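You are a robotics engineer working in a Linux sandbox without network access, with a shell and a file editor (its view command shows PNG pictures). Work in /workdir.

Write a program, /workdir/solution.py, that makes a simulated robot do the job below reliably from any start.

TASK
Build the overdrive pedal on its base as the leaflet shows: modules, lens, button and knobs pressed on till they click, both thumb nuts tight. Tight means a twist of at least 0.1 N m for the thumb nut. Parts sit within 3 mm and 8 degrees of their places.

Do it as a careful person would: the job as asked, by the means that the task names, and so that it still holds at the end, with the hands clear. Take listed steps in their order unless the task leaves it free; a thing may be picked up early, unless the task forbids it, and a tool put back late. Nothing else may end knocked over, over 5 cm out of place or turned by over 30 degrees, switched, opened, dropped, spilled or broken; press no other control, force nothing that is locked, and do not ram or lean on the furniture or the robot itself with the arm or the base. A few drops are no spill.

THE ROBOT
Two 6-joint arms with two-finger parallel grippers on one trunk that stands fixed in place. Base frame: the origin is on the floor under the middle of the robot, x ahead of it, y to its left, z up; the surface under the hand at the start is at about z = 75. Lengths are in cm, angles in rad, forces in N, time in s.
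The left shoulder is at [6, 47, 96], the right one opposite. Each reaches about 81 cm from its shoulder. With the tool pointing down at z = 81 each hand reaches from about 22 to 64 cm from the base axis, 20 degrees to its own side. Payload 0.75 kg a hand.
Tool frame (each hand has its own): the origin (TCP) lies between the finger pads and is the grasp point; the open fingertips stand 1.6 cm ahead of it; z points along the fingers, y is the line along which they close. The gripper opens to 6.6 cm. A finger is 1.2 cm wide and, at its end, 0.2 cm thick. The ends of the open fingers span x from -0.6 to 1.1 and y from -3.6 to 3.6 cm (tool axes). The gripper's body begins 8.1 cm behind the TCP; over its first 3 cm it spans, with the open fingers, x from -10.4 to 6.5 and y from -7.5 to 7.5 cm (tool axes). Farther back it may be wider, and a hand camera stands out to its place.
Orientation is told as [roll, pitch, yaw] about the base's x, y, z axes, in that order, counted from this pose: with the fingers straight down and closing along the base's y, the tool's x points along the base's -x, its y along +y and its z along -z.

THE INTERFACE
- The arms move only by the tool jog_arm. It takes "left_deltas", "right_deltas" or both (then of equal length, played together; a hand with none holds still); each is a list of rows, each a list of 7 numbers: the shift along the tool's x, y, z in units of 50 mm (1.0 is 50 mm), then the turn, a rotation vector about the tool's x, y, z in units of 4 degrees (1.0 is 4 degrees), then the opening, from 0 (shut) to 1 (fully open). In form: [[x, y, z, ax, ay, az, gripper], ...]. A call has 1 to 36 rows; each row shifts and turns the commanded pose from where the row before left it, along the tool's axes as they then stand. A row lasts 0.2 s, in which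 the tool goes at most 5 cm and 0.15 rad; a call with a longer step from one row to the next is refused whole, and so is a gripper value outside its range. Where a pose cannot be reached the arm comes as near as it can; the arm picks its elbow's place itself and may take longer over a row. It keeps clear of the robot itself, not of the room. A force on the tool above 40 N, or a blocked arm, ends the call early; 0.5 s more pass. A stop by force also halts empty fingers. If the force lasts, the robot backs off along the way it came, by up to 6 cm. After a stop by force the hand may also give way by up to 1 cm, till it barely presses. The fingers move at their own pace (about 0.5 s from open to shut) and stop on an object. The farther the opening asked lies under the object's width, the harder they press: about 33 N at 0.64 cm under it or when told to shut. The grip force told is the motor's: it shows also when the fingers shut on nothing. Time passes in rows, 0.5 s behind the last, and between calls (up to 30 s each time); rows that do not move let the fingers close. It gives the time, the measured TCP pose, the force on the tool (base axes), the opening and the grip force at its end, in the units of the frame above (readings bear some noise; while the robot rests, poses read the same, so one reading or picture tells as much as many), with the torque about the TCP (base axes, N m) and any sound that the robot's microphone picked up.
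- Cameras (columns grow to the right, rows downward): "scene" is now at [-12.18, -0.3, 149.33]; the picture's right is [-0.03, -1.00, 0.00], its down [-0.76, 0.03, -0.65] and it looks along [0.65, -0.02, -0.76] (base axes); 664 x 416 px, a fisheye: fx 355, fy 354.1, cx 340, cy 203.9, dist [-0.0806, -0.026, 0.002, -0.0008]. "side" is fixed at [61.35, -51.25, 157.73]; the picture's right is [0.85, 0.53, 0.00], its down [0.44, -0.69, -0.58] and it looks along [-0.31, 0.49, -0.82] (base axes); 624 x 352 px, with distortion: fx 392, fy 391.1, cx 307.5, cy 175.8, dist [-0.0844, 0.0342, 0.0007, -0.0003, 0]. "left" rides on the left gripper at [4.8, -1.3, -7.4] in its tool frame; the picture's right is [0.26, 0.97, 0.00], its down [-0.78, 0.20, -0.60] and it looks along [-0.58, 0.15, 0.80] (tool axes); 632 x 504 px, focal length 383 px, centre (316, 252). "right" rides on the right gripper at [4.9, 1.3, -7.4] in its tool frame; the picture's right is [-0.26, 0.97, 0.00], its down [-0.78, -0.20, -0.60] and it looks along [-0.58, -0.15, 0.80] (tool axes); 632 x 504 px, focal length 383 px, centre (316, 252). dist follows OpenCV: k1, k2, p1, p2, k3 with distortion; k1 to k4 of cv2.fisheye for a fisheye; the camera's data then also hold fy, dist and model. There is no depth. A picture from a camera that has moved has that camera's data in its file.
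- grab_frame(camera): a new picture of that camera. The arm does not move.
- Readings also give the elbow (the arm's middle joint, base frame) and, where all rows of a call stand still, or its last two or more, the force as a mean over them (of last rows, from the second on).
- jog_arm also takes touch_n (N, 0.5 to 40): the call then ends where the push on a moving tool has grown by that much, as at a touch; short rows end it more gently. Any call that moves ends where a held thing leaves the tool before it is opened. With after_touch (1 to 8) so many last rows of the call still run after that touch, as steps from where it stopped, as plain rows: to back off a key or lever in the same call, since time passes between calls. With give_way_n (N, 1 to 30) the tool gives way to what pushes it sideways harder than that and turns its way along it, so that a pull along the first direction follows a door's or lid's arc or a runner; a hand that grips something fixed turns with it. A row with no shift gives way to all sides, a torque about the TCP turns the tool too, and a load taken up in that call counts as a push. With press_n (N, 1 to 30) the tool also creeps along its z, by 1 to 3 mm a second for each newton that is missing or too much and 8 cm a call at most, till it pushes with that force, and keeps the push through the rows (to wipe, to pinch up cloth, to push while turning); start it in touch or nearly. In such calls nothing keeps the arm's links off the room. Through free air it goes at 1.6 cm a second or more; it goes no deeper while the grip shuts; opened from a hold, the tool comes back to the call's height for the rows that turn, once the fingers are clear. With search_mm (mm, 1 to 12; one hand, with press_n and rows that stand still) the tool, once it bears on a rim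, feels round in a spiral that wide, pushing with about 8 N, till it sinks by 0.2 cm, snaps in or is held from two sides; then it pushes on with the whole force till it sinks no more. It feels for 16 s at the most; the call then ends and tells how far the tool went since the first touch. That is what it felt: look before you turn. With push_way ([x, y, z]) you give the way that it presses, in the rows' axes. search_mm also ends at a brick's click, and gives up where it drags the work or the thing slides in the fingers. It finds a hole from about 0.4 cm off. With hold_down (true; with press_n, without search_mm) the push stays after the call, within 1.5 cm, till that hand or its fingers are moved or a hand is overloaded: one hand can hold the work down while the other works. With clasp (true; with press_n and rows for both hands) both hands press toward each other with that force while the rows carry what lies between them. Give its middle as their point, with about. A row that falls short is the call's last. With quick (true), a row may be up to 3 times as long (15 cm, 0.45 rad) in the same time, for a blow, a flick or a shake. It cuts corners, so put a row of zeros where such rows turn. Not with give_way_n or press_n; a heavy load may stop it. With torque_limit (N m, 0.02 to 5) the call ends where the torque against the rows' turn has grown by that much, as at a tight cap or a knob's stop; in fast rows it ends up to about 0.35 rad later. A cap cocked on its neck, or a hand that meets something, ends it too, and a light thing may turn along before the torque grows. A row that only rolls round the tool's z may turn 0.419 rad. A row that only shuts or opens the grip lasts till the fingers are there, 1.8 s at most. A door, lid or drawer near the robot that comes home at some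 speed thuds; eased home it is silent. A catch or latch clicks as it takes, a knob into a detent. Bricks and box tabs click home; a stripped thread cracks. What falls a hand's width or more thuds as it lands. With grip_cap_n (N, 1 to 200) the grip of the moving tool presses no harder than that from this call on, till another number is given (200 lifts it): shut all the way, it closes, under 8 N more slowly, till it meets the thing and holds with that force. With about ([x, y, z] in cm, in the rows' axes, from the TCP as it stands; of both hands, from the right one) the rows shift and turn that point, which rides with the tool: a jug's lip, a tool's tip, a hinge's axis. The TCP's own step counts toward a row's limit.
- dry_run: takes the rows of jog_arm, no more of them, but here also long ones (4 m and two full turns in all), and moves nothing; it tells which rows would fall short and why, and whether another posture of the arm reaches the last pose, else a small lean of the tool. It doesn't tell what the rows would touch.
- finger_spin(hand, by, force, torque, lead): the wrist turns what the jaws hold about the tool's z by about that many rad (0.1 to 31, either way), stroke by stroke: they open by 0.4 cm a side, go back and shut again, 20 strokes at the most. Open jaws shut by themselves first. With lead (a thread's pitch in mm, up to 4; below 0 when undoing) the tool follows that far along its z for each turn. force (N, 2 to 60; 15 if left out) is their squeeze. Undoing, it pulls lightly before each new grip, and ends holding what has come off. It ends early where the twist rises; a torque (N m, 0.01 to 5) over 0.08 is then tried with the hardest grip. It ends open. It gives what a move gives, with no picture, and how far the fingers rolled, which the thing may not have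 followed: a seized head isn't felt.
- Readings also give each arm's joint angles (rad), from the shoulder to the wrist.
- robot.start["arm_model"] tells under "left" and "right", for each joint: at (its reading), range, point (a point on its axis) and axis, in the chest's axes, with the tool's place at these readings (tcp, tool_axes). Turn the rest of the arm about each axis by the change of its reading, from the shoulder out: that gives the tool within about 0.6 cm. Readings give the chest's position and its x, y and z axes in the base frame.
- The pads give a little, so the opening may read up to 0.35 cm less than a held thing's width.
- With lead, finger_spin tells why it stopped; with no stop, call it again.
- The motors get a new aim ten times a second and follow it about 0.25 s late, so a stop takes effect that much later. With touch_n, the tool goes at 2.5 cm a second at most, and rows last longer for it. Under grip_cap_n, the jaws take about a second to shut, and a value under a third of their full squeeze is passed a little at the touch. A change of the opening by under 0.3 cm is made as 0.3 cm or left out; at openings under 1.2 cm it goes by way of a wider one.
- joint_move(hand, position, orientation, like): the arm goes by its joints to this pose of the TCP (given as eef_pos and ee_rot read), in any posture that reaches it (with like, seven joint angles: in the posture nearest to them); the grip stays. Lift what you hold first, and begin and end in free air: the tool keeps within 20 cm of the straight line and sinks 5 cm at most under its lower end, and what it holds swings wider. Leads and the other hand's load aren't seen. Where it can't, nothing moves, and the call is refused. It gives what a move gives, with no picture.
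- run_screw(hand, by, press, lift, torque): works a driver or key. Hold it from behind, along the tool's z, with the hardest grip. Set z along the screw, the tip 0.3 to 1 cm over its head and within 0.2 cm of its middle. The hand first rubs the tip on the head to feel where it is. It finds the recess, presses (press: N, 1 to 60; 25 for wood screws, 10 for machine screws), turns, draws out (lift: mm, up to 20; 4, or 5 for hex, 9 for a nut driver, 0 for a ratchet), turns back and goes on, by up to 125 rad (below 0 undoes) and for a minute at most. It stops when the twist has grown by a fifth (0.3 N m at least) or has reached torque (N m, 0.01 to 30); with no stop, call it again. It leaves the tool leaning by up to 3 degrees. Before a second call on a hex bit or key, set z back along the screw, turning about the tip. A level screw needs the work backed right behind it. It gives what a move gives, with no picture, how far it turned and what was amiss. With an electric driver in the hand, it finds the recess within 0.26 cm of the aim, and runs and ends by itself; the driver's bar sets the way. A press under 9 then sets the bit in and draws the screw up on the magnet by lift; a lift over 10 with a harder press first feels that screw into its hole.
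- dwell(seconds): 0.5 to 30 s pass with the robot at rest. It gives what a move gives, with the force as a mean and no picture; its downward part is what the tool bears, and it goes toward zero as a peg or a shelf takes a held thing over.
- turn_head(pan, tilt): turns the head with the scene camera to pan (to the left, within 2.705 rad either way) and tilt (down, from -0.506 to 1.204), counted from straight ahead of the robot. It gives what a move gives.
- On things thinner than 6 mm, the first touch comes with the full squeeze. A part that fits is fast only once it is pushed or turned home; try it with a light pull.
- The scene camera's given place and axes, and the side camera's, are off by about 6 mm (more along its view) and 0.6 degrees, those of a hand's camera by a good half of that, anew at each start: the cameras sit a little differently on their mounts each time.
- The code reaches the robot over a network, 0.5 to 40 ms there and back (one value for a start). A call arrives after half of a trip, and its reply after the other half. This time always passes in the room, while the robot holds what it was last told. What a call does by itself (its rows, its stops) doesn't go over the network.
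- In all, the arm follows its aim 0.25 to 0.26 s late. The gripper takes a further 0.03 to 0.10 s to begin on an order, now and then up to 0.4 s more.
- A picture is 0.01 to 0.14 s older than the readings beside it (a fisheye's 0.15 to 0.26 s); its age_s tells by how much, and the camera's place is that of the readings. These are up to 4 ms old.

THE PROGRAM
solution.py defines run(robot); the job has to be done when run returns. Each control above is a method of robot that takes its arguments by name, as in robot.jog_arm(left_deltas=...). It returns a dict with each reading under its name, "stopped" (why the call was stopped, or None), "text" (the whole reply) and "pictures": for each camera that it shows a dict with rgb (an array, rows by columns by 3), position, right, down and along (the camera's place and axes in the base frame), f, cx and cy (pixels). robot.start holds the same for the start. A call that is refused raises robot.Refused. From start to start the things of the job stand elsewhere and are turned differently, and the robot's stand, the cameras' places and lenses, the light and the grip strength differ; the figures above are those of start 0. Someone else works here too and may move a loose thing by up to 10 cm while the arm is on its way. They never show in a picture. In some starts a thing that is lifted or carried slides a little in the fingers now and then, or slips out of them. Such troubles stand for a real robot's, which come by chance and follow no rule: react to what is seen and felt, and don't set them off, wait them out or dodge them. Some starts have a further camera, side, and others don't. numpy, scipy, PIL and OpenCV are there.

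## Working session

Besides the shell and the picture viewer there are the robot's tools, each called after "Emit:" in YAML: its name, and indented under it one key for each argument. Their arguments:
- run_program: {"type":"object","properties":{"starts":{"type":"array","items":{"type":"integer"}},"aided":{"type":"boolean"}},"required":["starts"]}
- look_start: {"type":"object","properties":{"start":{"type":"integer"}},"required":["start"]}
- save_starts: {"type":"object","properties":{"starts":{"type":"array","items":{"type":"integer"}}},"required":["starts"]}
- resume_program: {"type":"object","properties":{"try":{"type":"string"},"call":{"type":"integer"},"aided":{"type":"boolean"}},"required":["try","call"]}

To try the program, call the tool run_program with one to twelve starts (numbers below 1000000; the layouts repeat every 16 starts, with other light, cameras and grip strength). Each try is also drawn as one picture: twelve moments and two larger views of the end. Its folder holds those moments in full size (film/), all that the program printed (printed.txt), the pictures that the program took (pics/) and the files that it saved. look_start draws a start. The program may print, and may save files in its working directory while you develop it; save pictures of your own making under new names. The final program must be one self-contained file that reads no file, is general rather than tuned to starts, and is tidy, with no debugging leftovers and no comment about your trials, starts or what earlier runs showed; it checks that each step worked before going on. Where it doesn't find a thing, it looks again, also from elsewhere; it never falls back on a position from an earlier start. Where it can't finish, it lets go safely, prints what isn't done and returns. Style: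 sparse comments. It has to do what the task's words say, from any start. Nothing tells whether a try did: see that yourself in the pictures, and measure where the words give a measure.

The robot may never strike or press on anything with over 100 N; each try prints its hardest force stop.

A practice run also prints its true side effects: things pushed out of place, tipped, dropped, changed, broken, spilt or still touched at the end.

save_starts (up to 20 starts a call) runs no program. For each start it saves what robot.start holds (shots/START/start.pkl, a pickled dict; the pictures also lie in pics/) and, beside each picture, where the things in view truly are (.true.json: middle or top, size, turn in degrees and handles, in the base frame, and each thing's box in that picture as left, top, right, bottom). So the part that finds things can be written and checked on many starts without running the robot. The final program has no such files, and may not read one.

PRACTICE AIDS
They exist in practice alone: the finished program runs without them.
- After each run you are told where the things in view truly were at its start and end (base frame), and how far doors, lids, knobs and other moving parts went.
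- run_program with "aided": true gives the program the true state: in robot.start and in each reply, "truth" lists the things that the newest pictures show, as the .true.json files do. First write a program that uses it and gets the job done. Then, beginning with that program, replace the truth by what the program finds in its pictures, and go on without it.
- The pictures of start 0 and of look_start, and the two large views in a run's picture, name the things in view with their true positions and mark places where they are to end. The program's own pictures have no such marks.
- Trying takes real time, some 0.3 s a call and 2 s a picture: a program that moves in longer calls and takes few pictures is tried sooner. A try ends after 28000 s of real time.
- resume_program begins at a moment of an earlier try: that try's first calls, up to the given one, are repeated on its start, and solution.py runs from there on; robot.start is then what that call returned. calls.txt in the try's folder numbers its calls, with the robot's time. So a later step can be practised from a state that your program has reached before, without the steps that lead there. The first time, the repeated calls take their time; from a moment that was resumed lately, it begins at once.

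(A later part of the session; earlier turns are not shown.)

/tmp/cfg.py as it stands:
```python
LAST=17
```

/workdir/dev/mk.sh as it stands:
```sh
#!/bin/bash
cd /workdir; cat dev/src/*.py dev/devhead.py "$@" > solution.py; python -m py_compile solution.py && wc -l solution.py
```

```bash
cd /workdir; cat dev/src/d_arm.py dev/src/h_work.py
```

```text
# ---------------------------------------------------------------- the arms

class Trouble(Exception):
    """A step did not go as planned."""


class Lost(Trouble):
    """A part is not where it was thought to be."""

    def __init__(self, thing):
        super().__init__(f"the {thing.kind} went missing")
        self.thing = thing


def hand_pose(yaw, pitch=0.0):
    """Fingers down, the camera looking toward yaw; pitch swings the fingers that way."""
    return turn(Z * yaw) @ turn(Y * (np.pi - pitch))


class Arm:
    JOINTS = [0, 1, 3, 4, 5, 6]
    FRICTION = np.array([4.4, 11.5, 6.5, 2, 2, 3]) * 1e-3     # how far a joint trails its aim
    SAG = np.array([0, -7, -4.3, 0, 0, 0]) * 1e-3
    STIFFNESS = np.array([44, 182, 220, 28, 80, 10]) * 100   # N cm per rad
    GRAIN = np.repeat((0.01, 0.01 * DEG), 3)                 # what the robot rounds its rows to
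    PLAY = np.array([1, 1, 1, 1.5, 2, 7]) * 1e-3
    WOBBLE = np.array([1, 1, 1.5, 1.5, 2, 3]) * 1e-3         # what the calibration cannot foresee
    # errors: joint offsets, bending under weight, play in the gears, the shoulder's and the flange's pose
    USUAL = np.r_[np.zeros(6), 0, -0.008, -0.017, 0, -0.008, 0, -PLAY * (0.8, 0.5, 0.5, 0.5, 0.8, 0.9), np.zeros(12)]
    SPREAD = np.r_[0.02, 0.025, 0.03, 0.045, 0.045, 0.06, 1e-4, 0.008, 0.01, 0.012, 0.012, 0.01, PLAY * 0.5,
                   0.15, 0.15, 0.15, 0.006, 0.006, 0.002, 0.15, 0.1, 0.2, 0.005, 0.005, 0.005]

    def __init__(self, robot, name):
        self.robot, self.name, self.side = robot, name, 1 if name == "left" else -1
        model, start = robot.start["arm_model"][name], robot.start
        chest = axes_pose(start["chest position"], start["chest axes"])
        self.at, self.range = (np.array(model[key])[self.JOINTS] for key in ("at", "range"))
        self.pivots = apply(chest, np.array(model["point"])[self.JOINTS])
        self.axes = unit(np.array(model["axis"])[self.JOINTS] @ chest[:3, :3].T)
        self.flange = chest @ axes_pose(model["tcp"], model["tool_axes"])
        self.shoulder = self.pivots[1]
        links = np.diff(np.vstack([self.pivots[[1, 2, 4]], self.flange[:3, 3]]), axis=0)
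        self.upper, self.fore, self.reach = norm(links, axis=1)
        self.zero = self.at - self.geometric(self.flange)
        self.errors, self.slack, self.trim = self.USUAL.copy(), np.zeros(6), np.eye(4)
        self.q, self.opening, self.held, self.hold, self.clasp = self.at, 6.6, None, None, 0
        self.read(start)
        self.lag, self.friction, self.gain = self.SAG, self.FRICTION, 0.7
        self.aim, self.anchored, self.clicked = self.q + self.lag, False, False
        picture = start["pictures"][name]
        camera = axes_pose(picture["position"], [picture[key] for key in ("right", "down", "along")])
        self.mount = inv(self.chain(self.q)[0]) @ camera
        self.balance = np.array([-0.12, -0.13])

    def chain(self, q):
        """The tool's pose as the motors tell it, and each joint's axis and a point on it."""
        T, axes, pivots = np.eye(4), np.empty((6, 3)), np.empty((6, 3))
        for i, (axis, pivot, angle) in enumerate(zip(self.axes, self.pivots, q - self.at)):
            axes[i], pivots[i] = T[:3, :3] @ axis, T[:3, :3] @ pivot + T[:3, 3]
            step = turn(axis * angle)
            step[:3, 3] = pivot - step[:3, :3] @ pivot
            T = T @ step
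        return T @ self.flange, axes, pivots

    def tool(self, q=None, slack=None, errors=None):
        """Where the tool truly is."""
        q, slack = (self.q if q is None else q), (self.slack if slack is None else slack)
        e = self.errors if errors is None else errors
        T, axes, pivots = self.chain(q)
        arm = apply(T, np.array([-1.5, 0, -10])) - pivots
        lever = (axes[:, 0] * arm[:, 1] - axes[:, 1] * arm[:, 0]) / 30
        T = self.chain(q + e[:6] + e[6:12] * lever + e[12:18] * slack)[0]
        T = shift(*self.shoulder) @ twist(e[18:24]) @ shift(*-self.shoulder) @ T @ twist(e[24:])
        return self.trim @ T if errors is None else T

    def wrist(self, T):
        return T[..., :3, 3] - self.reach * T[..., :3, 2] - self.shoulder

    def stretch(self, T):
        return norm(self.wrist(T))

    def geometric(self, T):
        """The joint angles of an ideal arm whose tool is at T."""
        wrist = self.wrist(T)
        d, a, b = np.clip(norm(wrist), 5, self.upper + self.fore - 0.01), self.upper, self.fore
        waist = np.arctan2(wrist[1], wrist[0])
        shoulder = np.arccos(wrist[2] / norm(wrist)) - np.arccos((a * a + d * d - b * b) / (2 * a * d))
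        elbow = np.pi - np.arccos((a * a + b * b - d * d) / (2 * a * b))
        M = (turn(Z * waist) @ turn(Y * (shoulder + elbow))).T @ T
        roll, spin = np.arctan2(M[1, 2], M[0, 2]), np.arctan2(M[2, 1], -M[2, 0])
        return np.array([-self.side * waist, shoulder, elbow, -self.side * roll, lean(M), -self.side * spin])

    def rough_joints(self, T):
        return self.geometric(T) + self.zero

    def reaches(self, T, stretch=58.8, spare=0.1):
        q, spare = self.rough_joints(T) - self.errors[:6], spare * np.array([1, 0.4, 1, 1, 1, 1])
        if not (24 < self.stretch(T) < stretch and q[4] > 0.3 and abs(q[3]) < 1.7
                and (q > self.range[:, 0] + spare).all() and (q < self.range[:, 1] - spare).all()):
            return False
        return TRUNK.distance(apply(self.chain(q)[0], PALMS[self.side].points) - self.shoulder * (1, 0, 1)) > 0.4

    def refine(self, T, q, pose_of):
        for _ in range(8):
            here, axes, pivots = self.chain(q)
            miss = gap(pose_of(q), T)
            J = np.vstack([np.cross(axes, here[:3, 3] - pivots).T, axes.T * 20])
            q = q + np.linalg.solve(J.T @ J + 1e-3 * np.eye(6), J.T @ (miss * (1, 1, 1, 20, 20, 20)))
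            if norm(miss) < 1e-3:
                break
        return q

    def joints(self, T, slack=None):
        T = shift(*unit(self.wrist(T)) * min(60 - self.stretch(T), 0)) @ T
        return self.refine(T, self.rough_joints(T) - self.errors[:6], lambda q: self.tool(q, slack))

    @property
    def bears(self):
        """Whether the tool presses down on something."""
        return self.force[2] > 8

    def read(self, reply):
        roll, pitch, yaw = reply[self.name + "_ee_rot"]
        T = shift(*reply[self.name + "_eef_pos"]) @ turn(Z * yaw) @ turn(Y * pitch) @ turn(X * roll) @ turn(Y * np.pi)
        q = np.array(reply[self.name + "_joint angles"])[self.JOINTS]
        self.q = (q + self.refine(T, q, lambda q: self.chain(q)[0])) / 2
        self.reply, self.width = reply, reply[self.name + "_grip_width"]
        self.force = np.array(reply[self.name + "_wrist_force"])
        self.torque = np.array(reply[self.name + "_ft_torque"])  # dev
        if self.held:
            self.held.pose = self.tool() @ self.hold

    def play(self, poses, aim, **options):
        """Plays one row for each pose on the way to this aim; tells whether the arm was stopped."""
        T, rows = self.chain(self.aim)[0], []
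        for pose in poses:
            row = np.round(untwist(inv(T) @ pose) / self.GRAIN) * self.GRAIN
            T = T @ twist(row)
            rows.append([*map(float, row / np.repeat((5, 4 * DEG), 3)), float(np.clip(self.opening / 6.6, 0, 1))])
        self.read(self.robot.jog_arm(**{self.name + "_deltas": rows}, **options))
        text, self.aim = self.reply["text"], self.refine(T, aim, lambda q: self.chain(q)[0])
        self.clicked |= "snap" in text or "click" in text
        stopped = bool(self.reply["stopped"]) or "out of reach" in text or abs(aim - self.q).max() > 0.25
        if stopped:
            self.aim, self.lag, self.gain = self.q, self.SAG, 0.7
        if self.held and self.width < self.clasp - 0.35:
            thing, self.held = self.held, None
            raise Lost(thing)
        return stopped

    def send(self, aims, **options):
        knots, aims = [self.aim] + list(aims), []
        for a, b in zip(knots, knots[1:]):
            step = gap(self.chain(a)[0], self.chain(b)[0])
            aims += list(np.linspace(a, b, int(max(norm(step[:3]) / 4.5, norm(step[3:]) / 0.135)) + 2)[1:])
        calls = [aims[i:i + 36] for i in range(0, len(aims), 36)]
        return any(self.play([self.chain(q)[0] for q in call], call[-1], **options) for call in calls)

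    def follow(self, path, pace=3.5, free=True, **options):
        """Goes through these joint angles, with the aim ahead by what friction takes, and eases out at the end."""
        knots, steps = [self.q] + list(path), []
        for a, b in zip(knots, knots[1:]):
            poses = [self.chain(a + (b - a) * t)[0] for t in np.linspace(0, 1, 7)]
            moves = np.array([gap(A, B) for A, B in zip(poses, poses[1:])])
            length, angle = norm(moves[:, :3], axis=1).max(), norm(moves[:, 3:], axis=1).max()
            n = int(6 * max(length / pace, angle / min(0.11, pace / 4))) + 1
            steps += [a + (b - a) * (i + 1) / n for i in range(n)]
        last = ([self.q] + steps)[-2]
        steps[-1:] = [last + (steps[-1] - last) * t for t in (0.55, 0.85, 1, 1)]
        start, before, aims, slack = self.q, self.q, [], self.slack
        side = np.clip((self.aim - self.q - self.lag) / self.friction, -1, 1) * (abs(steps[-1] - start) > 5e-4)
        for q in steps:
            side = np.clip(side + (q - before) / 5e-4, -1, 1)
            slack = np.clip(slack + (q - before) / self.PLAY, -1, 1)
            aims.append(q + self.lag + side * self.friction)
            before = q
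        stopped = self.send(aims, **options)
        small = len(path) == 1 and abs(self.q - start).max() <= 0.1
        self.slack = np.clip(self.slack + (self.q - start) / self.PLAY, -1, 1) if small else slack
        if free and not stopped and not self.bears:
            short = np.clip(steps[-1] - self.q, -0.04 * self.gain, 0.04 * self.gain) * (abs(side) == 1)
            MOVES.append((self.name, start, steps[-1], self.q, self.aim, side, len(steps), self.force, self.reply[self.name + "_ft_torque"]))  # dev
            self.lag = np.clip(self.lag + self.gain * short, self.SAG - 0.03, self.SAG + 0.03)
            if self.gain == 0.2:
                self.friction = np.clip(self.friction + 0.06 * short * side, 0.5 * self.FRICTION, 1.6 * self.FRICTION)
            self.gain = max(self.gain / (1 + 0.6 * self.gain), 0.2)
        return stopped

    def line(self, T, pace=3.5, **options):
        here = self.tool()
        way = gap(here, T)
        n = int(max(norm(way[:3]) / 1.5, norm(way[3:]) / 0.1)) + 1
        return self.follow([self.joints(nudge(here, way * (i + 1) / n)) for i in range(n)], pace, **options)

    def settle(self, T, close=0.05, tries=6):
        """Creeps up on a pose till the readings agree with it."""
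        for _ in range(tries):
            miss = gap(self.tool(), T)
            near = norm(miss[:3] * (1, 1, 0.5)) < close and norm(miss[3:]) < close * 0.25
            if near or self.bears and miss[2] < 0:
                break
            goal = self.joints(T)
            self.follow([self.joints(T, np.clip(self.slack + (goal - self.q) / self.PLAY, -1, 1))])

    def roll(self, angle, pace, **options):
        """Turns the last joint alone."""
        T, angles = self.chain(self.aim)[0], np.linspace(0, angle, int(abs(angle) / pace) + 2)[1:]
        return self.play([T @ turn(Z * a) for a in angles], self.aim - self.side * angle * np.eye(6)[5], **options)

    def relax(self):
        """Takes the strain off the joints, so that they stay where they are."""
        self.send([self.q + self.lag])

    def grip(self, opening, **options):
        self.opening = opening
        self.send([self.q + self.lag] * 2, **options)

    def push(self, forces, **options):
        """Presses straight down where the tool is, with one force for each row."""
        T, axes, pivots = self.chain(self.q)
        levers = -np.cross(axes, apply(T, np.array([PAD, 0, TIP])) - pivots)[:, 2]
        return self.send([self.q + self.lag + levers * force / self.STIFFNESS for force in forces], **options)

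    def pieces(self, T, width):
        """The gripper's shapes and their poses."""
        return [(PALMS[self.side], T)] + [(shapes[s], T @ shift(0, s * width / 2, 0))
                                          for s in (1, -1) for shapes in (FINGERS, KNUCKLES)]

    def bones(self, q):
        pivots = self.chain(q)[2]
        return np.vstack([np.linspace(pivots[1], pivots[2], 7), np.linspace(pivots[2], pivots[4], 9)])


class Calibration:
    """Finds both arms' errors and the pedal's pose from sightings of the pedal."""

    def __init__(self, arms, pedal):
        self.arms, self.guess, self.sightings = arms, pedal, []
        self.usual = np.r_[Arm.USUAL, Arm.USUAL, np.zeros(4)]
        self.spread = np.r_[Arm.SPREAD, Arm.SPREAD, 3, 3, 0.3, 0.1]
        self.x, self.cov = self.usual.copy(), np.diag(self.spread ** 2)

    def pedal(self, x=None):
        x = (self.x if x is None else x)[-4:]
        return nudge(self.guess, np.r_[x[:3], 0, 0, x[3]])

    def share(self, arm):
        return np.r_[np.arange(30) + 30 * self.arms.index(arm), 60:64]

    def expect(self, arm, q, slack, x):
        return inv(arm.tool(q, slack, x[:30]) @ arm.mount) @ self.pedal(x)

    def linear(self, arm, q, slack):
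        x = self.x[self.share(arm)]
        back = inv(self.expect(arm, q, slack, x))
        J = np.zeros((6, len(self.x)))
        J[:, self.share(arm)] = slope(lambda y: untwist(back @ self.expect(arm, q, slack, y)), x)[1]
        wobble = J[:, self.share(arm)[:6]] * Arm.WOBBLE
        return J, wobble @ wobble.T + np.diag([0.03, 0.03, 0.03, 1e-3, 1e-3, 1e-3]) ** 2

    def doubt(self, arm):
        """The covariance of the pedal's pose as this arm's camera will see it now."""
        J, noise = self.linear(arm, arm.q, arm.slack)
        return noise / 4 if arm.anchored else (J @ self.cov @ J.T + noise) * 2

    def add(self, arm, seen, info):
        error = inv(info / 6 + np.diag(np.repeat((5, 0.3), 3) ** -2.0))
        self.sightings.append([arm, arm.q, arm.slack, seen, error, None])
        few = len(self.sightings) < 20
        for sweep in range(3 if few else 1):
            H, push = np.diag(self.spread ** -2.0), (self.usual - self.x) / self.spread ** 2
            for sighting in self.sightings:
                arm, q, slack, seen, error, linear = sighting
                if linear is None or len(self.sightings) in (2, 5, 9, 14, 19):
                    sighting[5] = linear = self.linear(arm, q, slack)
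                miss = untwist(inv(self.expect(arm, q, slack, self.x[self.share(arm)])) @ seen)
                weight = inv(linear[1] + error)
                if sweep or not few or sighting is not self.sightings[-1]:
                    weight = weight / max(1, miss @ weight @ miss / 15)
                H += linear[0].T @ weight @ linear[0]
                push += linear[0].T @ weight @ miss
            self.cov = inv(H)
            self.x = self.x + self.cov @ push
        for arm in self.arms:
            arm.errors = self.x[self.share(arm)[:30]]


# ---------------------------------------------------------------- taking parts and setting them down

class Step:
    """A part's place: x along the pedal, the height of its underside, and the top of what it fits on."""

    def __init__(self, kind, x, z, top, carrier="base", over=None, halt=0.0):
        self.kind, self.x, self.z, self.carrier, self.halt = kind, x, z, carrier, halt
        self.entry, self.rise = top - z, (over or top) - z + 1.2
        self.clicks = carrier != "base"


STEPS = [*(Step("long spacer", x, 0, POST_TOP) for x in POSTS),
         Step("battery", 0, 0, 0.54),
         Step("board", 0, BOARD_Z, POST_TOP),
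         *(Step(paint + " module", x, BOARD_Z + 0.16, BOARD_Z + 0.46, "board", halt=0.1)
           for paint, x in SOCKETS.items()),
         *(Step("short spacer", x, BOARD_Z + 0.16, POST_TOP) for x in POSTS),
         Step("cover", 0, 0, 1.6, over=BOARD_Z + 3.78),
         *(Step("nut", x, COVER_TOP, POST_TOP, halt=0.5) for x in POSTS),
         Step("button", SWITCH, BOARD_Z + 3.0, BOARD_Z + 3.78, "board", halt=0.1),
         Step("lens", LAMP, COVER_TOP, 4.57, "cover", halt=0.1),
         *(Step("knob", x, COVER_TOP + 0.14, BOARD_Z + 3.37, "board", halt=0.15) for x in POTS)]


class Worker(Planner):
    def place_of(self, step):
        return self.base.pose @ shift(step.x, 0, step.z - KINDS[step.kind].foot)

    def sight(self, arm, thing):
        """Measures a lying part anew, from close by."""
        kind, view = thing.sort, self.look(arm)
        self.anchor(arm, view, False)
        cut = view.around(thing.centre, kind.shape.radius + 1)
        cut.doubt = 0.06
        _, pose = slide([cut], kind.shape, thing.pose, 0.5)
        upright = kind.round and abs(pose[2, 2]) > 0.9
        sigma = [0.3, 0.3, 0.03, 0.005, 0.005, 1e-4 if upright else 0.1]
        pose, score = self.refit(kind.shape, pose, [cut], sigma, thing=thing)
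        log('  sight', thing.kind, score, gap(thing.pose, pose) * np.repeat((10, 1 / DEG), 3), view.doubt)
        if score < 0.5:
            raise Lost(thing)
        thing.pose = pose

    def slid(self, arm, views):
        """Searches widely for a part that has slid in the fingers; gives its likeliest pose in the hand."""
        thing, tool = arm.held, arm.tool()
        pad, guesses = apply(tool, np.array([PAD, 0, TIP - 0.4])), []
        cuts = [view.around(thing.centre, thing.shape.radius + 2) for view in views]
        for angle in np.arange(-5, 6) * min(0.1, 0.4 / thing.shape.radius):
            pose = shift(*pad) @ turn(tool[:3, 1] * angle) @ shift(*-pad) @ thing.pose
            score, pose = slide(cuts, thing.shape, pose, 1.3 if thing.sort.big else 0.9, tool[:3, [0, 2]].T, 0.1)
            guesses.append((score - 0.1 * abs(angle), pose))
        pose = max(guesses, key=lambda guess: guess[0])[1]
        log('  REGAUGE', thing.kind, max(g[0] for g in guesses), gap(arm.hold, inv(tool) @ pose) * np.repeat((10, 1 / DEG), 3), where(thing))
        return inv(tool) @ pose

    def gauge(self, arm, view, slack=1.0):
        """Measures how the part sits in the fingers."""
        thing, back = arm.held, inv(arm.mount)
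        cut = view.around(thing.centre, thing.shape.radius + 2)

        def attempt(hold, slack):
            sigma = np.array([0.12, 0.03, 0.08, 0.008, 0.02, 0.008]) * slack
            fit = Fit([(cut, thing.shape)], lambda x: [back @ nudge(hold, x)], sigma, (8, 4, 3))
            log('  gauge', thing.kind, fit.support[0], fit.seen[0], fit.x * np.repeat((10, 1 / DEG), 3), 'width', arm.width)
            return fit.merit, fit.seen[0], nudge(hold, fit.x)

        merit, seen, hold = attempt(arm.hold, slack)
        if merit < 0.62 and seen > 12:
            other = attempt(self.slid(arm, [view]), 2)
            merit, seen, hold = other if other[0] > merit + 0.08 else (merit, seen, hold)
        if merit > 0.45:
            arm.hold, thing.pose = hold, arm.tool() @ hold

    def take(self, move):
        arm, thing, hand = move.arm, move.thing, inv(move.hold)
        thing.pose, self.trying = move.source, (arm, move.source @ hand)
        tips = apply(thing.pose @ hand, np.array([PAD, 0, TIP]))
        over = np.clip(thing.corners[:, 2].max() - tips[2] + 0.4, 1.4, 2.5)
        self.park(self.other(arm))
        self.travel(arm, shift(0, 0, max(move.rise, over + 1.2, 3)) @ thing.pose @ hand, move.opening)
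        self.sight(arm, thing)
        arm.line(shift(0, 0, over) @ thing.pose @ hand, 1.0)
        self.sight(arm, thing)
        arm.settle(shift(0, 0, over) @ thing.pose @ hand, 0.15, 2)
        arm.line(thing.pose @ hand, 1.0)
        arm.settle(thing.pose @ hand)
        log('  at grip', gap(arm.tool(), thing.pose @ hand) * np.repeat((10, 1 / DEG), 3), arm.force)
        if gap(thing.pose @ hand, arm.tool())[2] < 0.7:
            arm.grip(0)
        log('  gripped', arm.width, move.width, arm.reply[arm.name + '_grasp_force'], gap(arm.tool(), thing.pose @ hand) * np.repeat((10, 1 / DEG), 3))
        if not -0.35 < arm.width - move.width < 0.2:
            self.let_go(arm, move.opening, move.rise)
            raise Trouble(f"the {thing.kind} was not caught")
        arm.held, arm.hold, arm.clasp = thing, inv(arm.tool()) @ thing.pose, arm.width
        arm.hold[1, 3] = move.hold[1, 3]
        move.source = thing.pose
        arm.line(shift(0, 0, move.rise - 0.5) @ arm.tool(), 0.7)
        self.gauge(arm, self.look(arm))

    def let_go(self, arm, opening, rise):
        arm.held = None
        arm.grip(opening)
        arm.line(shift(0, 0, rise) @ arm.tool(), 1.0)

    def set_down(self, arm, pose, opening):
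        self.trying = arm, pose @ inv(arm.hold)
        self.travel(arm, shift(0, 0, 1.5) @ pose @ inv(arm.hold))
        view = self.look(arm)
        self.anchor(arm, view, False)
        self.gauge(arm, view, 0.5)
        T = shift(0, 0, -0.05) @ pose @ inv(arm.hold)
        arm.line(T, 0.4)
        arm.settle(T, 0.08, 2)
        log('  set down', gap(arm.tool(), T) * np.repeat((10, 1 / DEG), 3))
        arm.held.pose = shift(*arm.held.pose[:2, 3] - pose[:2, 3], 0) @ pose
        self.let_go(arm, opening, 3)

    def fetch(self, step):
        """Takes a part of the step's kind in such a way that it can be brought to its place."""
        thing = min((t for t in self.things if t.kind == step.kind and not t.step),
                    key=lambda t: np.inf if t.pose is None else norm(t.centre - self.place_of(step)[:3, 3]))
        if thing.pose is None:
            self.seek(thing)
        for _ in range(7):
            move = self.move = self.plan(thing, self.place_of(step), step.rise)
            log('move', move.thing.kind, move.arm.name, 'final' if move.seated else 'stage', move.cost, describe(move), where(move.thing))
            self.take(move)
            if move.seated:
                return move
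            self.set_down(move.arm, move.target, move.release)
        raise Trouble(f"the {thing.kind} could not be taken the right way")
```

```bash
cd /workdir; W=260 dev/L 042_start73 | grep -n -i -E "button|pop|snap" | head -40; cat dev/L
```

```text
146:[994 c331 p124] < jog_arm {} None heard: snap
176:[1123 c387 p141] < jog_arm {} None heard: snap
206:[1258 c450 p158] < jog_arm {} None heard: snap
351:[2234 c757 p227] move button right final 3.3 (51.4,-25.8) yaw 41 pitch 30 st 40.6 -> (43.3,8.3) yaw 60 pitch 30 st 56.9 w 2.3 open 3.5 hold [0.36 0. 1.47] ('T', [50.8, -25.6, 76.5], -156.0, 0)
352:[2240 c760 p228] sight button 0.89 [-0.27 -1.1 0.31 0.07 -0.25 -0. ] 0.15
353:[2242 c762 p229] sight button 0.9 [ 0.01 0.33 0.25 0.05 -0.18 -0. ] 0.15
356:[2251 c769 p230] gauge button 0.77 65.88 [-1.73 -0.02 -1.01 -0.08 0.45 0.04] width 2.2
358:[2253 c770 p230] TROUBLE the button went missing 
359:[2271 c782 p235] move button right final 3.29 (52.1,-23.0) yaw 48 pitch 31 st 42.4 -> (43.3,8.3) yaw 60 pitch 30 st 57.0 w 2.3 open 3.5 hold [0.36 0. 1.47] ('T', [51.4, -22.8, 76.5], -150.0, 0)
360:[2276 c784 p236] sight button 0.98 [-1.29 0.42 0.07 0.11 0.04 0. ] 0.15
361:[2278 c786 p237] sight button 0.97 [0.45 0.11 0.15 0.04 0.04 0. ] 0.15
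364:[2288 c793 p238] gauge button 0.79 67.68 [-0.31 -0.01 -0.65 -0.04 0.86 0.02] width 2.2
383:[2396 c819 p252] REGAUGE button 0.42 [-8.4 -0. -9. -0. -0. -0. ] ('T', [42.6, 8.7, 82.1], -129.0, 1)
388:[2451 c829 p252] < jog_arm {} None heard: snap
390:[2461 c831 p252] < jog_arm {} None heard: pop
391:[2461 c831 p252] DONE button ('T', [43.6, 9.7, 85.8], -136.0, 2)
419:[2564 c882 p267] < jog_arm {} None heard: snap
444:[2653 c920 p280] < jog_arm {} None heard: snap
515:[3019 c1047 p331] < jog_arm {} None heard: snap
551:[3156 c1108 p350] < jog_arm {} None heard: snap
#!/bin/bash
# L [run] : show log of the newest run
d=$(ls -d /workdir/runs/${1:-*}* | tail -1); echo $d; grep -v "glance\|rival\|found\| peg " $d/log.txt | cut -c1-${W:-230} | sed 's/  */ /g; s/np.float64//g'
```

```bash
cd /workdir; W=260 dev/L 042_start73 | sed -n 351,420p; ls runs/042_start73; sed -n 815,835p runs/042_start73/calls.txt | cut -c1-400
```

```text
[2234 c757 p227] move button right final 3.3 (51.4,-25.8) yaw 41 pitch 30 st 40.6 -> (43.3,8.3) yaw 60 pitch 30 st 56.9 w 2.3 open 3.5 hold [0.36 0. 1.47] ('T', [50.8, -25.6, 76.5], -156.0, 0)
[2240 c760 p228] sight button 0.89 [-0.27 -1.1 0.31 0.07 -0.25 -0. ] 0.15
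[2242 c762 p229] sight button 0.9 [ 0.01 0.33 0.25 0.05 -0.18 -0. ] 0.15
[2246 c766 p229] at grip [-0. -0.28 0.39 -0.12 -0.06 -0.03] [ 0.5 -0.8 -0.1]
[2248 c767 p229] gripped 2.2 2.3 33.1 [ 0.25 -1.28 0.14 -0.2 -0.32 -0.33]
[2251 c769 p230] gauge button 0.77 65.88 [-1.73 -0.02 -1.01 -0.08 0.45 0.04] width 2.2
[2253 c770 p230] < jog_arm {} stopped in row 6 (right hand): the held thing left the tool; the commanded pose is now the measured one stopped in row 6 (right hand): the held thing left the tool; the commanded pose is now the measured one
[2253 c770 p230] TROUBLE the button went missing 
[2271 c782 p235] move button right final 3.29 (52.1,-23.0) yaw 48 pitch 31 st 42.4 -> (43.3,8.3) yaw 60 pitch 30 st 57.0 w 2.3 open 3.5 hold [0.36 0. 1.47] ('T', [51.4, -22.8, 76.5], -150.0, 0)
[2276 c784 p236] sight button 0.98 [-1.29 0.42 0.07 0.11 0.04 0. ] 0.15
[2278 c786 p237] sight button 0.97 [0.45 0.11 0.15 0.04 0.04 0. ] 0.15
[2282 c790 p237] at grip [-0.25 0.17 -0.35 0.19 0.09 0. ] [-0.9 -0.2 -0.4]
[2284 c791 p237] gripped 2.2 2.3 32.7 [ 0.21 0.15 -0.27 0.32 -0.06 -0.22]
[2288 c793 p238] gauge button 0.79 67.68 [-0.31 -0.01 -0.65 -0.04 0.86 0.02] width 2.2
[2301 c795 p238] watcher at [51.88 20.33 91.11] -125.0 35.0
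[2303 c797 p240] locate [0.78 0.8 ] [68. 35.] 0.78 [379. 345.] moved [ 1.58 -1.05 0.95] hold [ 0.16 -0.01 -0.1 -0.09 0.08 0.05]
[2303 c797 p240] near [ 3.34 -2.7 17.97 -1.02 -0.09 0.26] ('T', [42.9, 8.4, 83.7], -137.0, 1)
[2307 c800 p242] locate [0.79 0.76] [68. 33.] 0.78 [339. 329.] moved [-0.25 -0.3 -0.27] hold [-0. -0.01 -0.01 -0. 0.1 0. ]
[2318 c803 p244] locate [0.79 0.72] [68. 34.] 0.78 [324. 312.] moved [ 0.15 -0. 0.25] hold [-0.04 -0.01 0.02 -0. 0.35 0. ]
[2318 c803 p244] PECK [0. 0.] [0. 0. 0. 0.] [ 3.38 0.38 0.16 -0.22 -0.58 -0.11] ('T', [42.9, 8.7, 82.7], -137.0, 0) [-0.9 0.4 5.9]
[2339 c806 p246] locate [0.76 0.72] [67. 35.] 0.75 [318. 316.] moved [-0.25 0.35 0.41] hold [ 0. -0.01 -0.04 -0.01 0.27 0. ]
[2339 c806 p246] PECK [0. 0.] [-3.04 -0.35 -0.24 0. ] [ 1.49 -1.03 0.04 -0.09 -0.68 -0.23] ('T', [42.7, 8.6, 82.7], -137.0, 1) [-2.1 -2.3 6.5]
[2358 c809 p248] locate [0.78 0.76] [66. 34.] 0.76 [308. 318.] moved [ 0.14 -0.08 0.03] hold [-0.02 0.01 0. -0. 0.25 0. ]
[2358 c809 p248] PECK [0. 0.] [-3.88 0.23 -0.17 0. ] [-0.12 -0.41 -1.3 -0.27 -0.7 -0.12] ('T', [42.6, 8.7, 82.5], -137.0, 1) [0.9 1.9 1.3]
[2366 c810 p248] lower 0.04 [ 0.2 0.37 1.36 -0.49 -0.63 0.23] [-2.4 -2.6 2.9]
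[2368 c812 p250] locate [0.82 0.76] [66. 34.] 0.77 [287. 295.] moved [ 0.24 -0.34 -0.03] hold [ 0.02 0.02 -0.02 -0. 0.01 0. ]
[2368 c812 p250] down [ 0.45 0.03 1.33 -0.5 -0.61 0.2 ] ('T', [42.7, 8.7, 82.0], -137.0, 1) [-2.4 -2.6 2.9]
[2373 c813 p250] push 7.78 [ 0.23 -0.21 0.21 -0.48 -0.37 0.02] [-2.7 -1.5 11. ] False False
[2378 c814 p250] push 15.56 [ 0.32 -0.13 -0.08 -0.91 -0.8 0. ] [-2.7 -3.1 19.3] False False
[2383 c815 p250] push 19.96 [-0.45 -0.65 -3.62 -1.55 -1.01 0.04] [-1.5 -2.2 21.8] False False
[2389 c816 p250] push 24.22 [ -1.18 -2.18 -11.22 -2.16 -0.57 -0.42] [ 0.7 2. 28.3] False False
[2396 c819 p252] locate [0.31 0.39] [57. 26.] 0.66 [308. 304.] moved [-0.4 0.06 0.47] hold [ 0.05 -0.13 -0.44 -0.08 0.99 0.05]
[2396 c819 p252] REGAUGE button 0.42 [-8.4 -0. -9. -0. -0. -0. ] ('T', [42.6, 8.7, 82.1], -129.0, 1)
[2396 c819 p252] locate [0.62 0.81] [69. 37.] 0.75 [292. 293.] moved [ 0.89 2.18 12.2 ] hold [ 0.27 -0.44 -0.46 -0.57 -1.69 0.34]
[2396 c819 p252] pressed [-0.19 0.05 2.35 -1.15 -1.79 -0.02] ('T', [42.6, 8.7, 82.1], -129.0, 1) [1.2 1.4 1.7]
[2442 c827 p252] push 9.72 [-3.75 -0.42 -2.92 -0.66 0.17 0.2 ] [-3.6 -3.6 9.9] False False
[2447 c828 p252] push 19.44 [-3.63 -0.94 -3.3 -0.76 0.12 -0.01] [-2.5 -3. 22.7] False False
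[2451 c829 p252] < jog_arm {} None heard: snap
[2452 c829 p252] push 25.72 [ -4.85 -4.03 -14.7 -1.83 0.59 -0.12] [-0.8 -1.9 25.8] False True
[2461 c831 p252] < jog_arm {} None heard: pop
[2461 c831 p252] DONE button ('T', [43.6, 9.7, 85.8], -136.0, 2)
[2461 c831 p252] CHECKPOINT 13 call 831
[2462 c831 p252] move lens right stage 3.0 (46.5,-13.4) yaw 45 pitch 0 st 52.5 -> (36.2,0.3) yaw 60 pitch 0 st 56.2 w 1.2 open 2.4 hold [0.36 0. 1.3 ] ('T', [45.4, -13.8, 76.4], 10.0, 0)
[2474 c834 p253] sight lens 0.9 [ 0.08 -0.63 0.14 -0.01 0.01 -0. ] 0.15
[2476 c836 p254] sight lens 0.87 [ 0.18 0.46 0.11 -0.06 -0.02 -0. ] 0.15
[2484 c844 p254] at grip [-0.38 0.7 0.5 0.11 0.22 -0.05] [ 2.4 1.7 -0.2]
[2485 c845 p254] gripped 1.08 1.2 33.1 [ 0.36 0.8 0.56 0.17 0.04 -0.03]
[2487 c847 p255] gauge lens 0.59 31.4 [ 0.95 -0.01 -0.62 0.06 0.01 0. ] width 1.08
[2488 c847 p255] REGAUGE lens 0.67 [ 0.69 0. 0.43 -0. 0.04 0. ] ('T', [45.5, -13.8, 78.4], 11.0, 1)
[2488 c847 p255] gauge lens 0.64 32.4 [ 0.71 0.07 -1.99 0.3 -0.32 0. ] width 1.08
[2491 c849 p256] gauge lens 0.65 31.4 [ 0.02 0.03 0.05 0.01 0.11 -0. ] width 1.08
[2496 c850 p256] set down [-1.61 1.63 -1.12 0.71 0.18 0.1 ]
[2499 c852 p256] move lens left final 0.01 (36.4,-0.5) yaw -60 pitch 0 st 56.4 -> (43.6,11.3) yaw -75 pitch 0 st 52.2 w 1.2 open 2.4 hold [0.36 0. 1.3 ] ('T', [35.4, -0.2, 76.4], 26.0, 0)
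[2507 c855 p257] sight lens 0.95 [-0.01 -0.17 0.19 0.01 0.04 -0. ] 0.05
[2509 c857 p258] sight lens 0.95 [-0.04 0.1 0.18 0.05 -0.01 -0. ] 0.05
[2516 c864 p258] at grip [ 0.21 0.09 -0.42 -0.1 -0.04 -0.13] [ 1.7 -3.1 -0.2]
[2517 c865 p258] gripped 1.12 1.2 33.0 [ 0.24 0.14 -0.53 -0.02 -0.06 -0.08]
[2519 c867 p259] gauge lens 0.77 31.14 [-0.09 -0.01 -0.78 -0.05 0.04 -0. ] width 1.12
[2529 c869 p259] watcher at [34.73 0.98 90.04] 50.0 35.0
[2530 c871 p261] locate [0.74 0.37] [32. 3.] 0.66 [184. 476.] moved [-0.33 -1.54 -0.41] hold [ 0.19 -0.06 -0.47 0.01 -0.21 0. ]
[2530 c871 p261] near [-3.68 -2.96 17.54 -0.59 0.09 0.14] ('T', [42.3, 11.4, 82.5], 11.0, 0)
[2534 c874 p263] locate [0.73 0.41] [32. 3.] 0.66 [142. 454.] moved [ 0.6 -0.25 1.35] hold [ 0.1 0.01 -0.09 -0. -0.06 -0. ]
[2545 c877 p265] locate [0.72 0.38] [32. 3.] 0.62 [131. 427.] moved [-0.19 0.36 -0.02] hold [ 0.04 -0.03 -0. -0.01 0. -0. ]
[2545 c877 p265] PECK [0. 0.] [0. 0. 0. 0.] [-0.68 0.39 -3.88 -0.1 -0.12 0.05] ('T', [42.6, 11.7, 81.0], 10.0, 0) [0.2 0.5 4. ]
[2552 c878 p265] lower 0.04 [ 0.33 -0.03 2.31 -0.32 0. -0. ] [-1.5 1.9 3.5]
[2553 c880 p267] locate [0.67 0.41] [32. 3.] 0.64 [128. 429.] moved [-0.33 -0.1 -0.1 ] hold [ 0.01 -0.01 -0.01 -0. -0.02 -0. ]
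[2553 c880 p267] down [-0. -0.13 2.21 -0.28 -0.04 -0.01] ('T', [42.7, 11.7, 81.0], 10.0, 0) [-1.5 1.9 3.5]
[2560 c881 p267] push 7.78 [-0.07 -0.08 -0.1 -0.04 0.04 0.05] [-1.7 0.9 6.8] False False
[2564 c882 p267] < jog_arm {} None heard: snap
[2564 c882 p267] push 15.56 [-0.24 0.42 -1.27 -0.19 0.29 0.23] [-1. 1.3 18.7] False True
calls.txt
ck_0.pkl
ck_1.pkl
ck_10.pkl
ck_11.pkl
ck_12.pkl
ck_13.pkl
ck_14.pkl
ck_15.pkl
ck_16.pkl
ck_17.pkl
ck_2.pkl
ck_3.pkl
ck_4.pkl
ck_5.pkl
ck_6.pkl
ck_7.pkl
ck_8.pkl
ck_9.pkl
film
film.png
im0000.png
im0001.png
im0002.png
im0003.png
im0004.png
im0005.png
im0006.png
im0007.png
im0008.png
im0009.png
im0010.png
im0011.png
im0012.png
im0013.png
im0014.png
im0015.png
im0016.png
im0017.png
im0018.png
im0019.png
im0020.png
im0021.png
im0022.png
im0023.png
im0024.png
im0025.png
im0026.png
im0027.png
im0028.png
im0029.png
im0030.png
im0031.png
im0032.png
im0033.png
im0034.png
im0035.png
im0036.png
im0037.png
im0038.png
im0039.png
im0040.png
im0041.png
im0042.png
im0043.png
im0044.png
im0045.png
im0046.png
im0047.png
im0048.png
im0049.png
im0050.png
im0051.png
im0052.png
im0053.png
im0054.png
im0055.png
im0056.png
im0057.png
im0058.png
im0059.png
im0060.png
im0061.png
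im0062.png
im0063.png
im0064.png
im0065.png
im0066.png
im0067.png
im0068.png
im0069.png
im0070.png
im0071.png
im0072.png
im0073.png
im0074.png
im0075.png
im0076.png
im0077.png
im0078.png
im0079.png
im0080.png
im0081.png
im0082.png
im0083.png
im0084.png
im0085.png
im0086.png
im0087.png
im0088.png
im0089.png
im0090.png
im0091.png
im0092.png
im0093.png
im0094.png
im0095.png
im0096.png
im0097.png
im0098.png
im0099.png
im0100.png
im0101.png
im0102.png
im0103.png
im0104.png
im0105.png
im0106.png
im0107.png
im0108.png
im0109.png
im0110.png
im0111.png
im0112.png
im0113.png
im0114.png
im0115.png
im0116.png
im0117.png
im0118.png
im0119.png
im0120.png
im0121.png
im0122.png
im0123.png
im0124.png
im0125.png
im0126.png
im0127.png
im0128.png
im0129.png
im0130.png
im0131.png
im0132.png
im0133.png
im0134.png
im0135.png
im0136.png
im0137.png
im0138.png
im0139.png
im0140.png
im0141.png
im0142.png
im0143.png
im0144.png
im0145.png
im0146.png
im0147.png
im0148.png
im0149.png
im0150.png
im0151.png
im0152.png
im0153.png
im0154.png
im0155.png
im0156.png
im0157.png
im0158.png
im0159.png
im0160.png
im0161.png
im0162.png
im0163.png
im0164.png
im0165.png
im0166.png
im0167.png
im0168.png
im0169.png
im0170.png
im0171.png
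im0172.png
im0173.png
im0174.png
im0175.png
im0176.png
im0177.png
im0178.png
im0179.png
im0180.png
im0181.png
im0182.png
im0183.png
im0184.png
im0185.png
im0186.png
im0187.png
im0188.png
im0189.png
im0190.png
im0191.png
im0192.png
im0193.png
im0194.png
im0195.png
im0196.png
im0197.png
im0198.png
im0199.png
im0200.png
im0201.png
im0202.png
im0203.png
im0204.png
im0205.png
im0206.png
im0207.png
im0208.png
im0209.png
im0210.png
im0211.png
im0212.png
im0213.png
im0214.png
im0215.png
im0216.png
im0217.png
im0218.png
im0219.png
im0220.png
im0221.png
im0222.png
im0223.png
im0224.png
im0225.png
im0226.png
im0227.png
im0228.png
im0229.png
im0230.png
im0231.png
im0232.png
im0233.png
im0234.png
im0235.png
im0236.png
im0237.png
im0238.png
im0239.png
im0240.png
im0241.png
im0242.png
im0243.png
im0244.png
im0245.png
im0246.png
im0247.png
im0248.png
im0249.png
im0250.png
im0251.png
im0252.png
im0253.png
im0254.png
im0255.png
im0256.png
im0257.png
im0258.png
im0259.png
im0260.png
im0261.png
im0262.png
im0263.png
im0264.png
im0265.png
im0266.png
im0267.png
im0268.png
im0269.png
im0270.png
im0271.png
im0272.png
im0273.png
im0274.png
im0275.png
im0276.png
im0277.png
im0278.png
im0279.png
im0280.png
im0281.png
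im0282.png
im0283.png
im0284.png
im0285.png
im0286.png
im0287.png
im0288.png
im0289.png
im0290.png
im0291.png
im0292.png
im0293.png
im0294.png
im0295.png
im0296.png
im0297.png
im0298.png
im0299.png
im0300.png
im0301.png
im0302.png
im0303.png
im0304.png
im0305.png
im0306.png
im0307.png
im0308.png
im0309.png
im0310.png
im0311.png
im0312.png
im0313.png
im0314.png
im0315.png
im0316.png
im0317.png
im0318.png
im0319.png
im0320.png
im0321.png
im0322.png
im0323.png
im0324.png
im0325.png
im0326.png
im0327.png
im0328.png
im0329.png
im0330.png
im0331.png
im0332.png
im0333.png
im0334.png
im0335.png
im0336.png
im0337.png
im0338.png
im0339.png
im0340.png
im0341.png
im0342.png
im0343.png
im0344.png
im0345.png
im0346.png
im0347.png
im0348.png
im0349.png
log.txt
moves.pkl
pics
printed.txt
shots.pkl
solution.py
815 1362.2 s jog_arm
816 1363.5 s jog_arm
817 1364.5 s jog_arm
818 1364.5 s grab_frame
819 1364.5 s grab_frame
820 1366.4 s jog_arm
821 1368.3 s jog_arm
822 1369.3 s jog_arm
823 1370.6 s jog_arm
824 1372.0 s jog_arm
825 1373.3 s jog_arm
826 1375.5 s jog_arm
827 1376.8 s jog_arm
828 1378.2 s jog_arm
829 1379.5 s jog_arm
830 1380.5 s jog_arm
831 1382.9 s jog_arm
832 1389.5 s jog_arm
833 1392.9 s jog_arm
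834 1393.0 s grab_frame
835 1395.1 s jog_arm
```

```bash
cd /workdir; cat dev/v.py; cat dev/devhead.py | head -120; cat dev/x1.py; cat dev/go.sh
```

```text
import sys;sys.path.insert(0,'/workdir/dev')
from lib import *
# v.py run cols scale box(x0,y0,x1,y1 | all) idx... : pictures with the model as known after the next picture
S=load(sys.argv[1]);cols=int(sys.argv[2]);sc=float(sys.argv[3]);box=None if sys.argv[4]=='all' else [int(a) for a in sys.argv[4].split(',')];ims=[]
for a in sys.argv[5:]:
    i=int(a.rstrip('p'));s=S[i];v=shotview(s);n=S[min(i+1,len(S)-1)];back=inv(v.pose);items=[]
    held={k:h for arm,k,h in n['held'] if arm==s['arm']};mine=[k for arm,k,h in s['held'] if arm==s['arm']]
    for k,h in [(k,held.get(k,h)) for arm,k,h in s['held'] if arm==s['arm']]: items.append((SHAPES[k],inv(s['mount'])@h))
    tcp=(s['pose']@inv(s['mount']))[:3,3]
    for k,P in s['things']:
        if P is not None and (k=='base' or k in SHAPES) and not(k in mine and norm(P[:3,3]-tcp)<4.5): items.append((BASE if k=='base' else SHAPES[k],back@P))
    ims.append(label(draw(v,[] if a.endswith('p') else items,sc,box),i))
mont(ims,cols)


# ==== DEV
import pickle, time, traceback, os
np.set_printoptions(precision=2, suppress=True, linewidth=200)
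LOGF = None
SHOTS = []
MOVES = []
T0 = time.time()
def log(*a):
    global LOGF
    if LOGF is None: LOGF = open('log.txt', 'w')
    print(f'[{time.time()-T0:.0f} c{Rec.n} p{len(SHOTS)}]', *[round(float(x), 2) if isinstance(x, (float, np.floating)) else x for x in a], file=LOGF, flush=True)
class Rec:
    n = 0; truth = None
    def __init__(s, r): s.r = r; s.start = r.start; s.Refused = r.Refused; Rec.truth = r.start.get('truth')
    def __getattr__(s, k):
        if k.startswith('__') or k == 'r': raise AttributeError(k)
        def f(**kw):
            o = getattr(s.r, k)(**kw); Rec.n += 1
            if o.get('truth'): Rec.truth = o['truth']
            extra = [l for l in o['text'].split('\n') if not l.startswith(('clock', 'left_', 'right_', 'chest', 'head pan', 'truth', 'stops so far')) and 'joints allow' not in l]
            if k != 'grab_frame' and (o.get('stopped') or any(l.strip() for l in extra)): log('  <', k, {a: b for a, b in kw.items() if 'deltas' not in a}, o.get('stopped'), ' / '.join(extra)[:400])
            return o
        return f
_look = Bench.look
def look(self, arm, picture=None):
    v = _look(self, arm, picture)
    cv2.imwrite(f'im{len(SHOTS):04d}.png', v.rgb[..., ::-1])
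    SHOTS.append(dict(arm=arm.name, q=arm.q, slack=arm.slack, width=arm.width, pose=v.pose, view=v, truth=Rec.truth, call=Rec.n, balance=v.balance, mount=arm.mount,
        other=(self.other(arm).tool(), self.other(arm).width), things=[(t.kind, t.pose) for t in self.things], held=[(a.name, a.held.kind, a.hold) for a in self.arms if a.held]))
    for s in SHOTS[:-4]:
        if 'view' in s: s['final'] = s.pop('view').pose
    return v
Bench.look = look
def dump():
    pickle.dump(MOVES, open('moves.pkl', 'wb'))
    pickle.dump([{**{k: v for k, v in s.items() if k != 'view'}, **({'final': s['view'].pose} if 'view' in s else {})} for s in SHOTS], open('shots.pkl', 'wb'))
def describe(m):
    out=[]
    for P in (m.source, m.target):
        T=P@inv(m.hold);out.append(f'({T[0,3]:.1f},{T[1,3]:.1f}) yaw {np.arctan2(-T[1,0],-T[0,0])/DEG:.0f} pitch {-np.arcsin(T[2,0])/DEG:.0f} st {m.arm.stretch(T):.1f}')
    return ' -> '.join(out)+f' w {m.width} open {m.opening:.1f} hold {m.hold[:3,3].round(2)}'
VERBOSE=False
import sys, types, io
def _named():
    d={('s',k):v for k,v in SHAPES.items()};d.update({('k',k):v for k,v in KINDS.items()});d.update({('o',k):v.oriented for k,v in KINDS.items()});d.update({('p',i):v for i,v in enumerate(STEPS)});d.update({('g',k):globals()[k] for k in('BASE','RAILS','PEG','PLATE','NEST','TRUNK')});return d
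class _P(pickle.Pickler):
    def persistent_id(s,o):
        if isinstance(o,Rec): return ('r',0)
        if isinstance(o,(View,Fit,Stop)): return ('n',getattr(o,'seated',None))
        if isinstance(o,type) and o.__name__ in globals() and globals()[o.__name__] is o: return ('c',o.__name__)
        if isinstance(o,(Shape,Kind,Step)):
            for k,v in _named().items():
                if v is o: return k
def checkpoint(b,name,**extra):
    _P(open(f'ck_{name}.pkl','wb')).dump((Rec.n,b,extra));log('CHECKPOINT',name,'call',Rec.n);dump()
def restore(path,robot):
    rec=Rec(robot)
    class U(pickle.Unpickler):
        def persistent_load(s,k): return rec if k[0]=='r' else types.SimpleNamespace(seated=k[1]) if k[0]=='n' else globals()[k[1]] if k[0]=='c' else _named()[tuple(k)]
    Rec.n,b,extra=U(open(path,'rb')).load();b.__class__=globals().get('Builder',Worker)
    for t in b.things:
        if 'sort' not in t.__dict__:
            t.sort=KINDS.get(t.kind);t.step=None
            if t.fitted: t.step=min((s for s in STEPS if s.kind==t.kind),key=lambda s:norm(b.place_of(s)[:3,3]-t.pose[:3,3]));t.pose=b.place_of(t.step)
    if 'failed' not in b.__dict__: b.failed=[];b.trying=None;b.things.append(Thing('trunk',shift(*b.arms[0].shoulder*(1,0,1)),TRUNK))
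    for a in b.arms:
        if 'gain' not in a.__dict__: a.gain=0.5;a.clicked=False;a.clasp=a.width
    return b,extra
def truth(*names):
    return [(t['name'][-12:],t['centre'],t.get('yaw'),t.get('tilt'),t.get('foot_top_z')) for t in Rec.truth or [] if any(n in t['name'] for n in names)]
def guarded(f):
    def run(robot):
        global T0; T0 = time.time()
        try: f(robot)
        except Exception: log(traceback.format_exc()); print(traceback.format_exc()[-400:])
        dump(); import resource; print(round(time.time() - T0), 's; cpu', round(time.process_time()), 'MB', resource.getrusage(0).ru_maxrss // 1000)
    return run
NAMES = dict(battery='battery', board='board', cover='cover', nut='nut', lens='lens', button='button', knob='knob')
def where(thing):
    n = 'module' if 'module' in thing.kind else thing.kind
    c = [t for t in Rec.truth or [] if n in t['name'] and 'centre' in t]
    if not c: return None
    t = min(c, key=lambda t: norm(np.array(t['centre']) - thing.centre))
    return ('T', t['centre'], t.get('yaw'), t.get('tilt'))
_run, _carry, _ready = run, Builder.carry_out, Builder.get_ready
def carry_out(self, step):
    _carry(self, step); i = STEPS.index(step) + 1; checkpoint(self, str(i), done=i)
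def get_ready(self):
    _ready(self); checkpoint(self, '0')
Builder.carry_out, Builder.get_ready = carry_out, get_ready
@guarded
def run(robot):
    if 'RESUME' not in globals():
        del STEPS[LAST:]
        return _run(Rec(robot))
    b, e = restore(RESUME, robot)
    for step in STEPS[e.get('done', 0):LAST]:
        b.persist(lambda: b.carry_out(step), 12)
#!/bin/bash
# go.sh LAST [run ck] [tail]
cd /workdir; echo "LAST=$1" > /tmp/cfg.py
if [ -n "$2" ]; then d=$(ls -d runs/$2* | tail -1); echo "RESUME='/workdir/$d/ck_$3.pkl'" >> /tmp/cfg.py; grep "CHECKPOINT $3 " $d/log.txt; echo $d; fi
dev/mk.sh /tmp/cfg.py ${4:-dev/x1.py}
```

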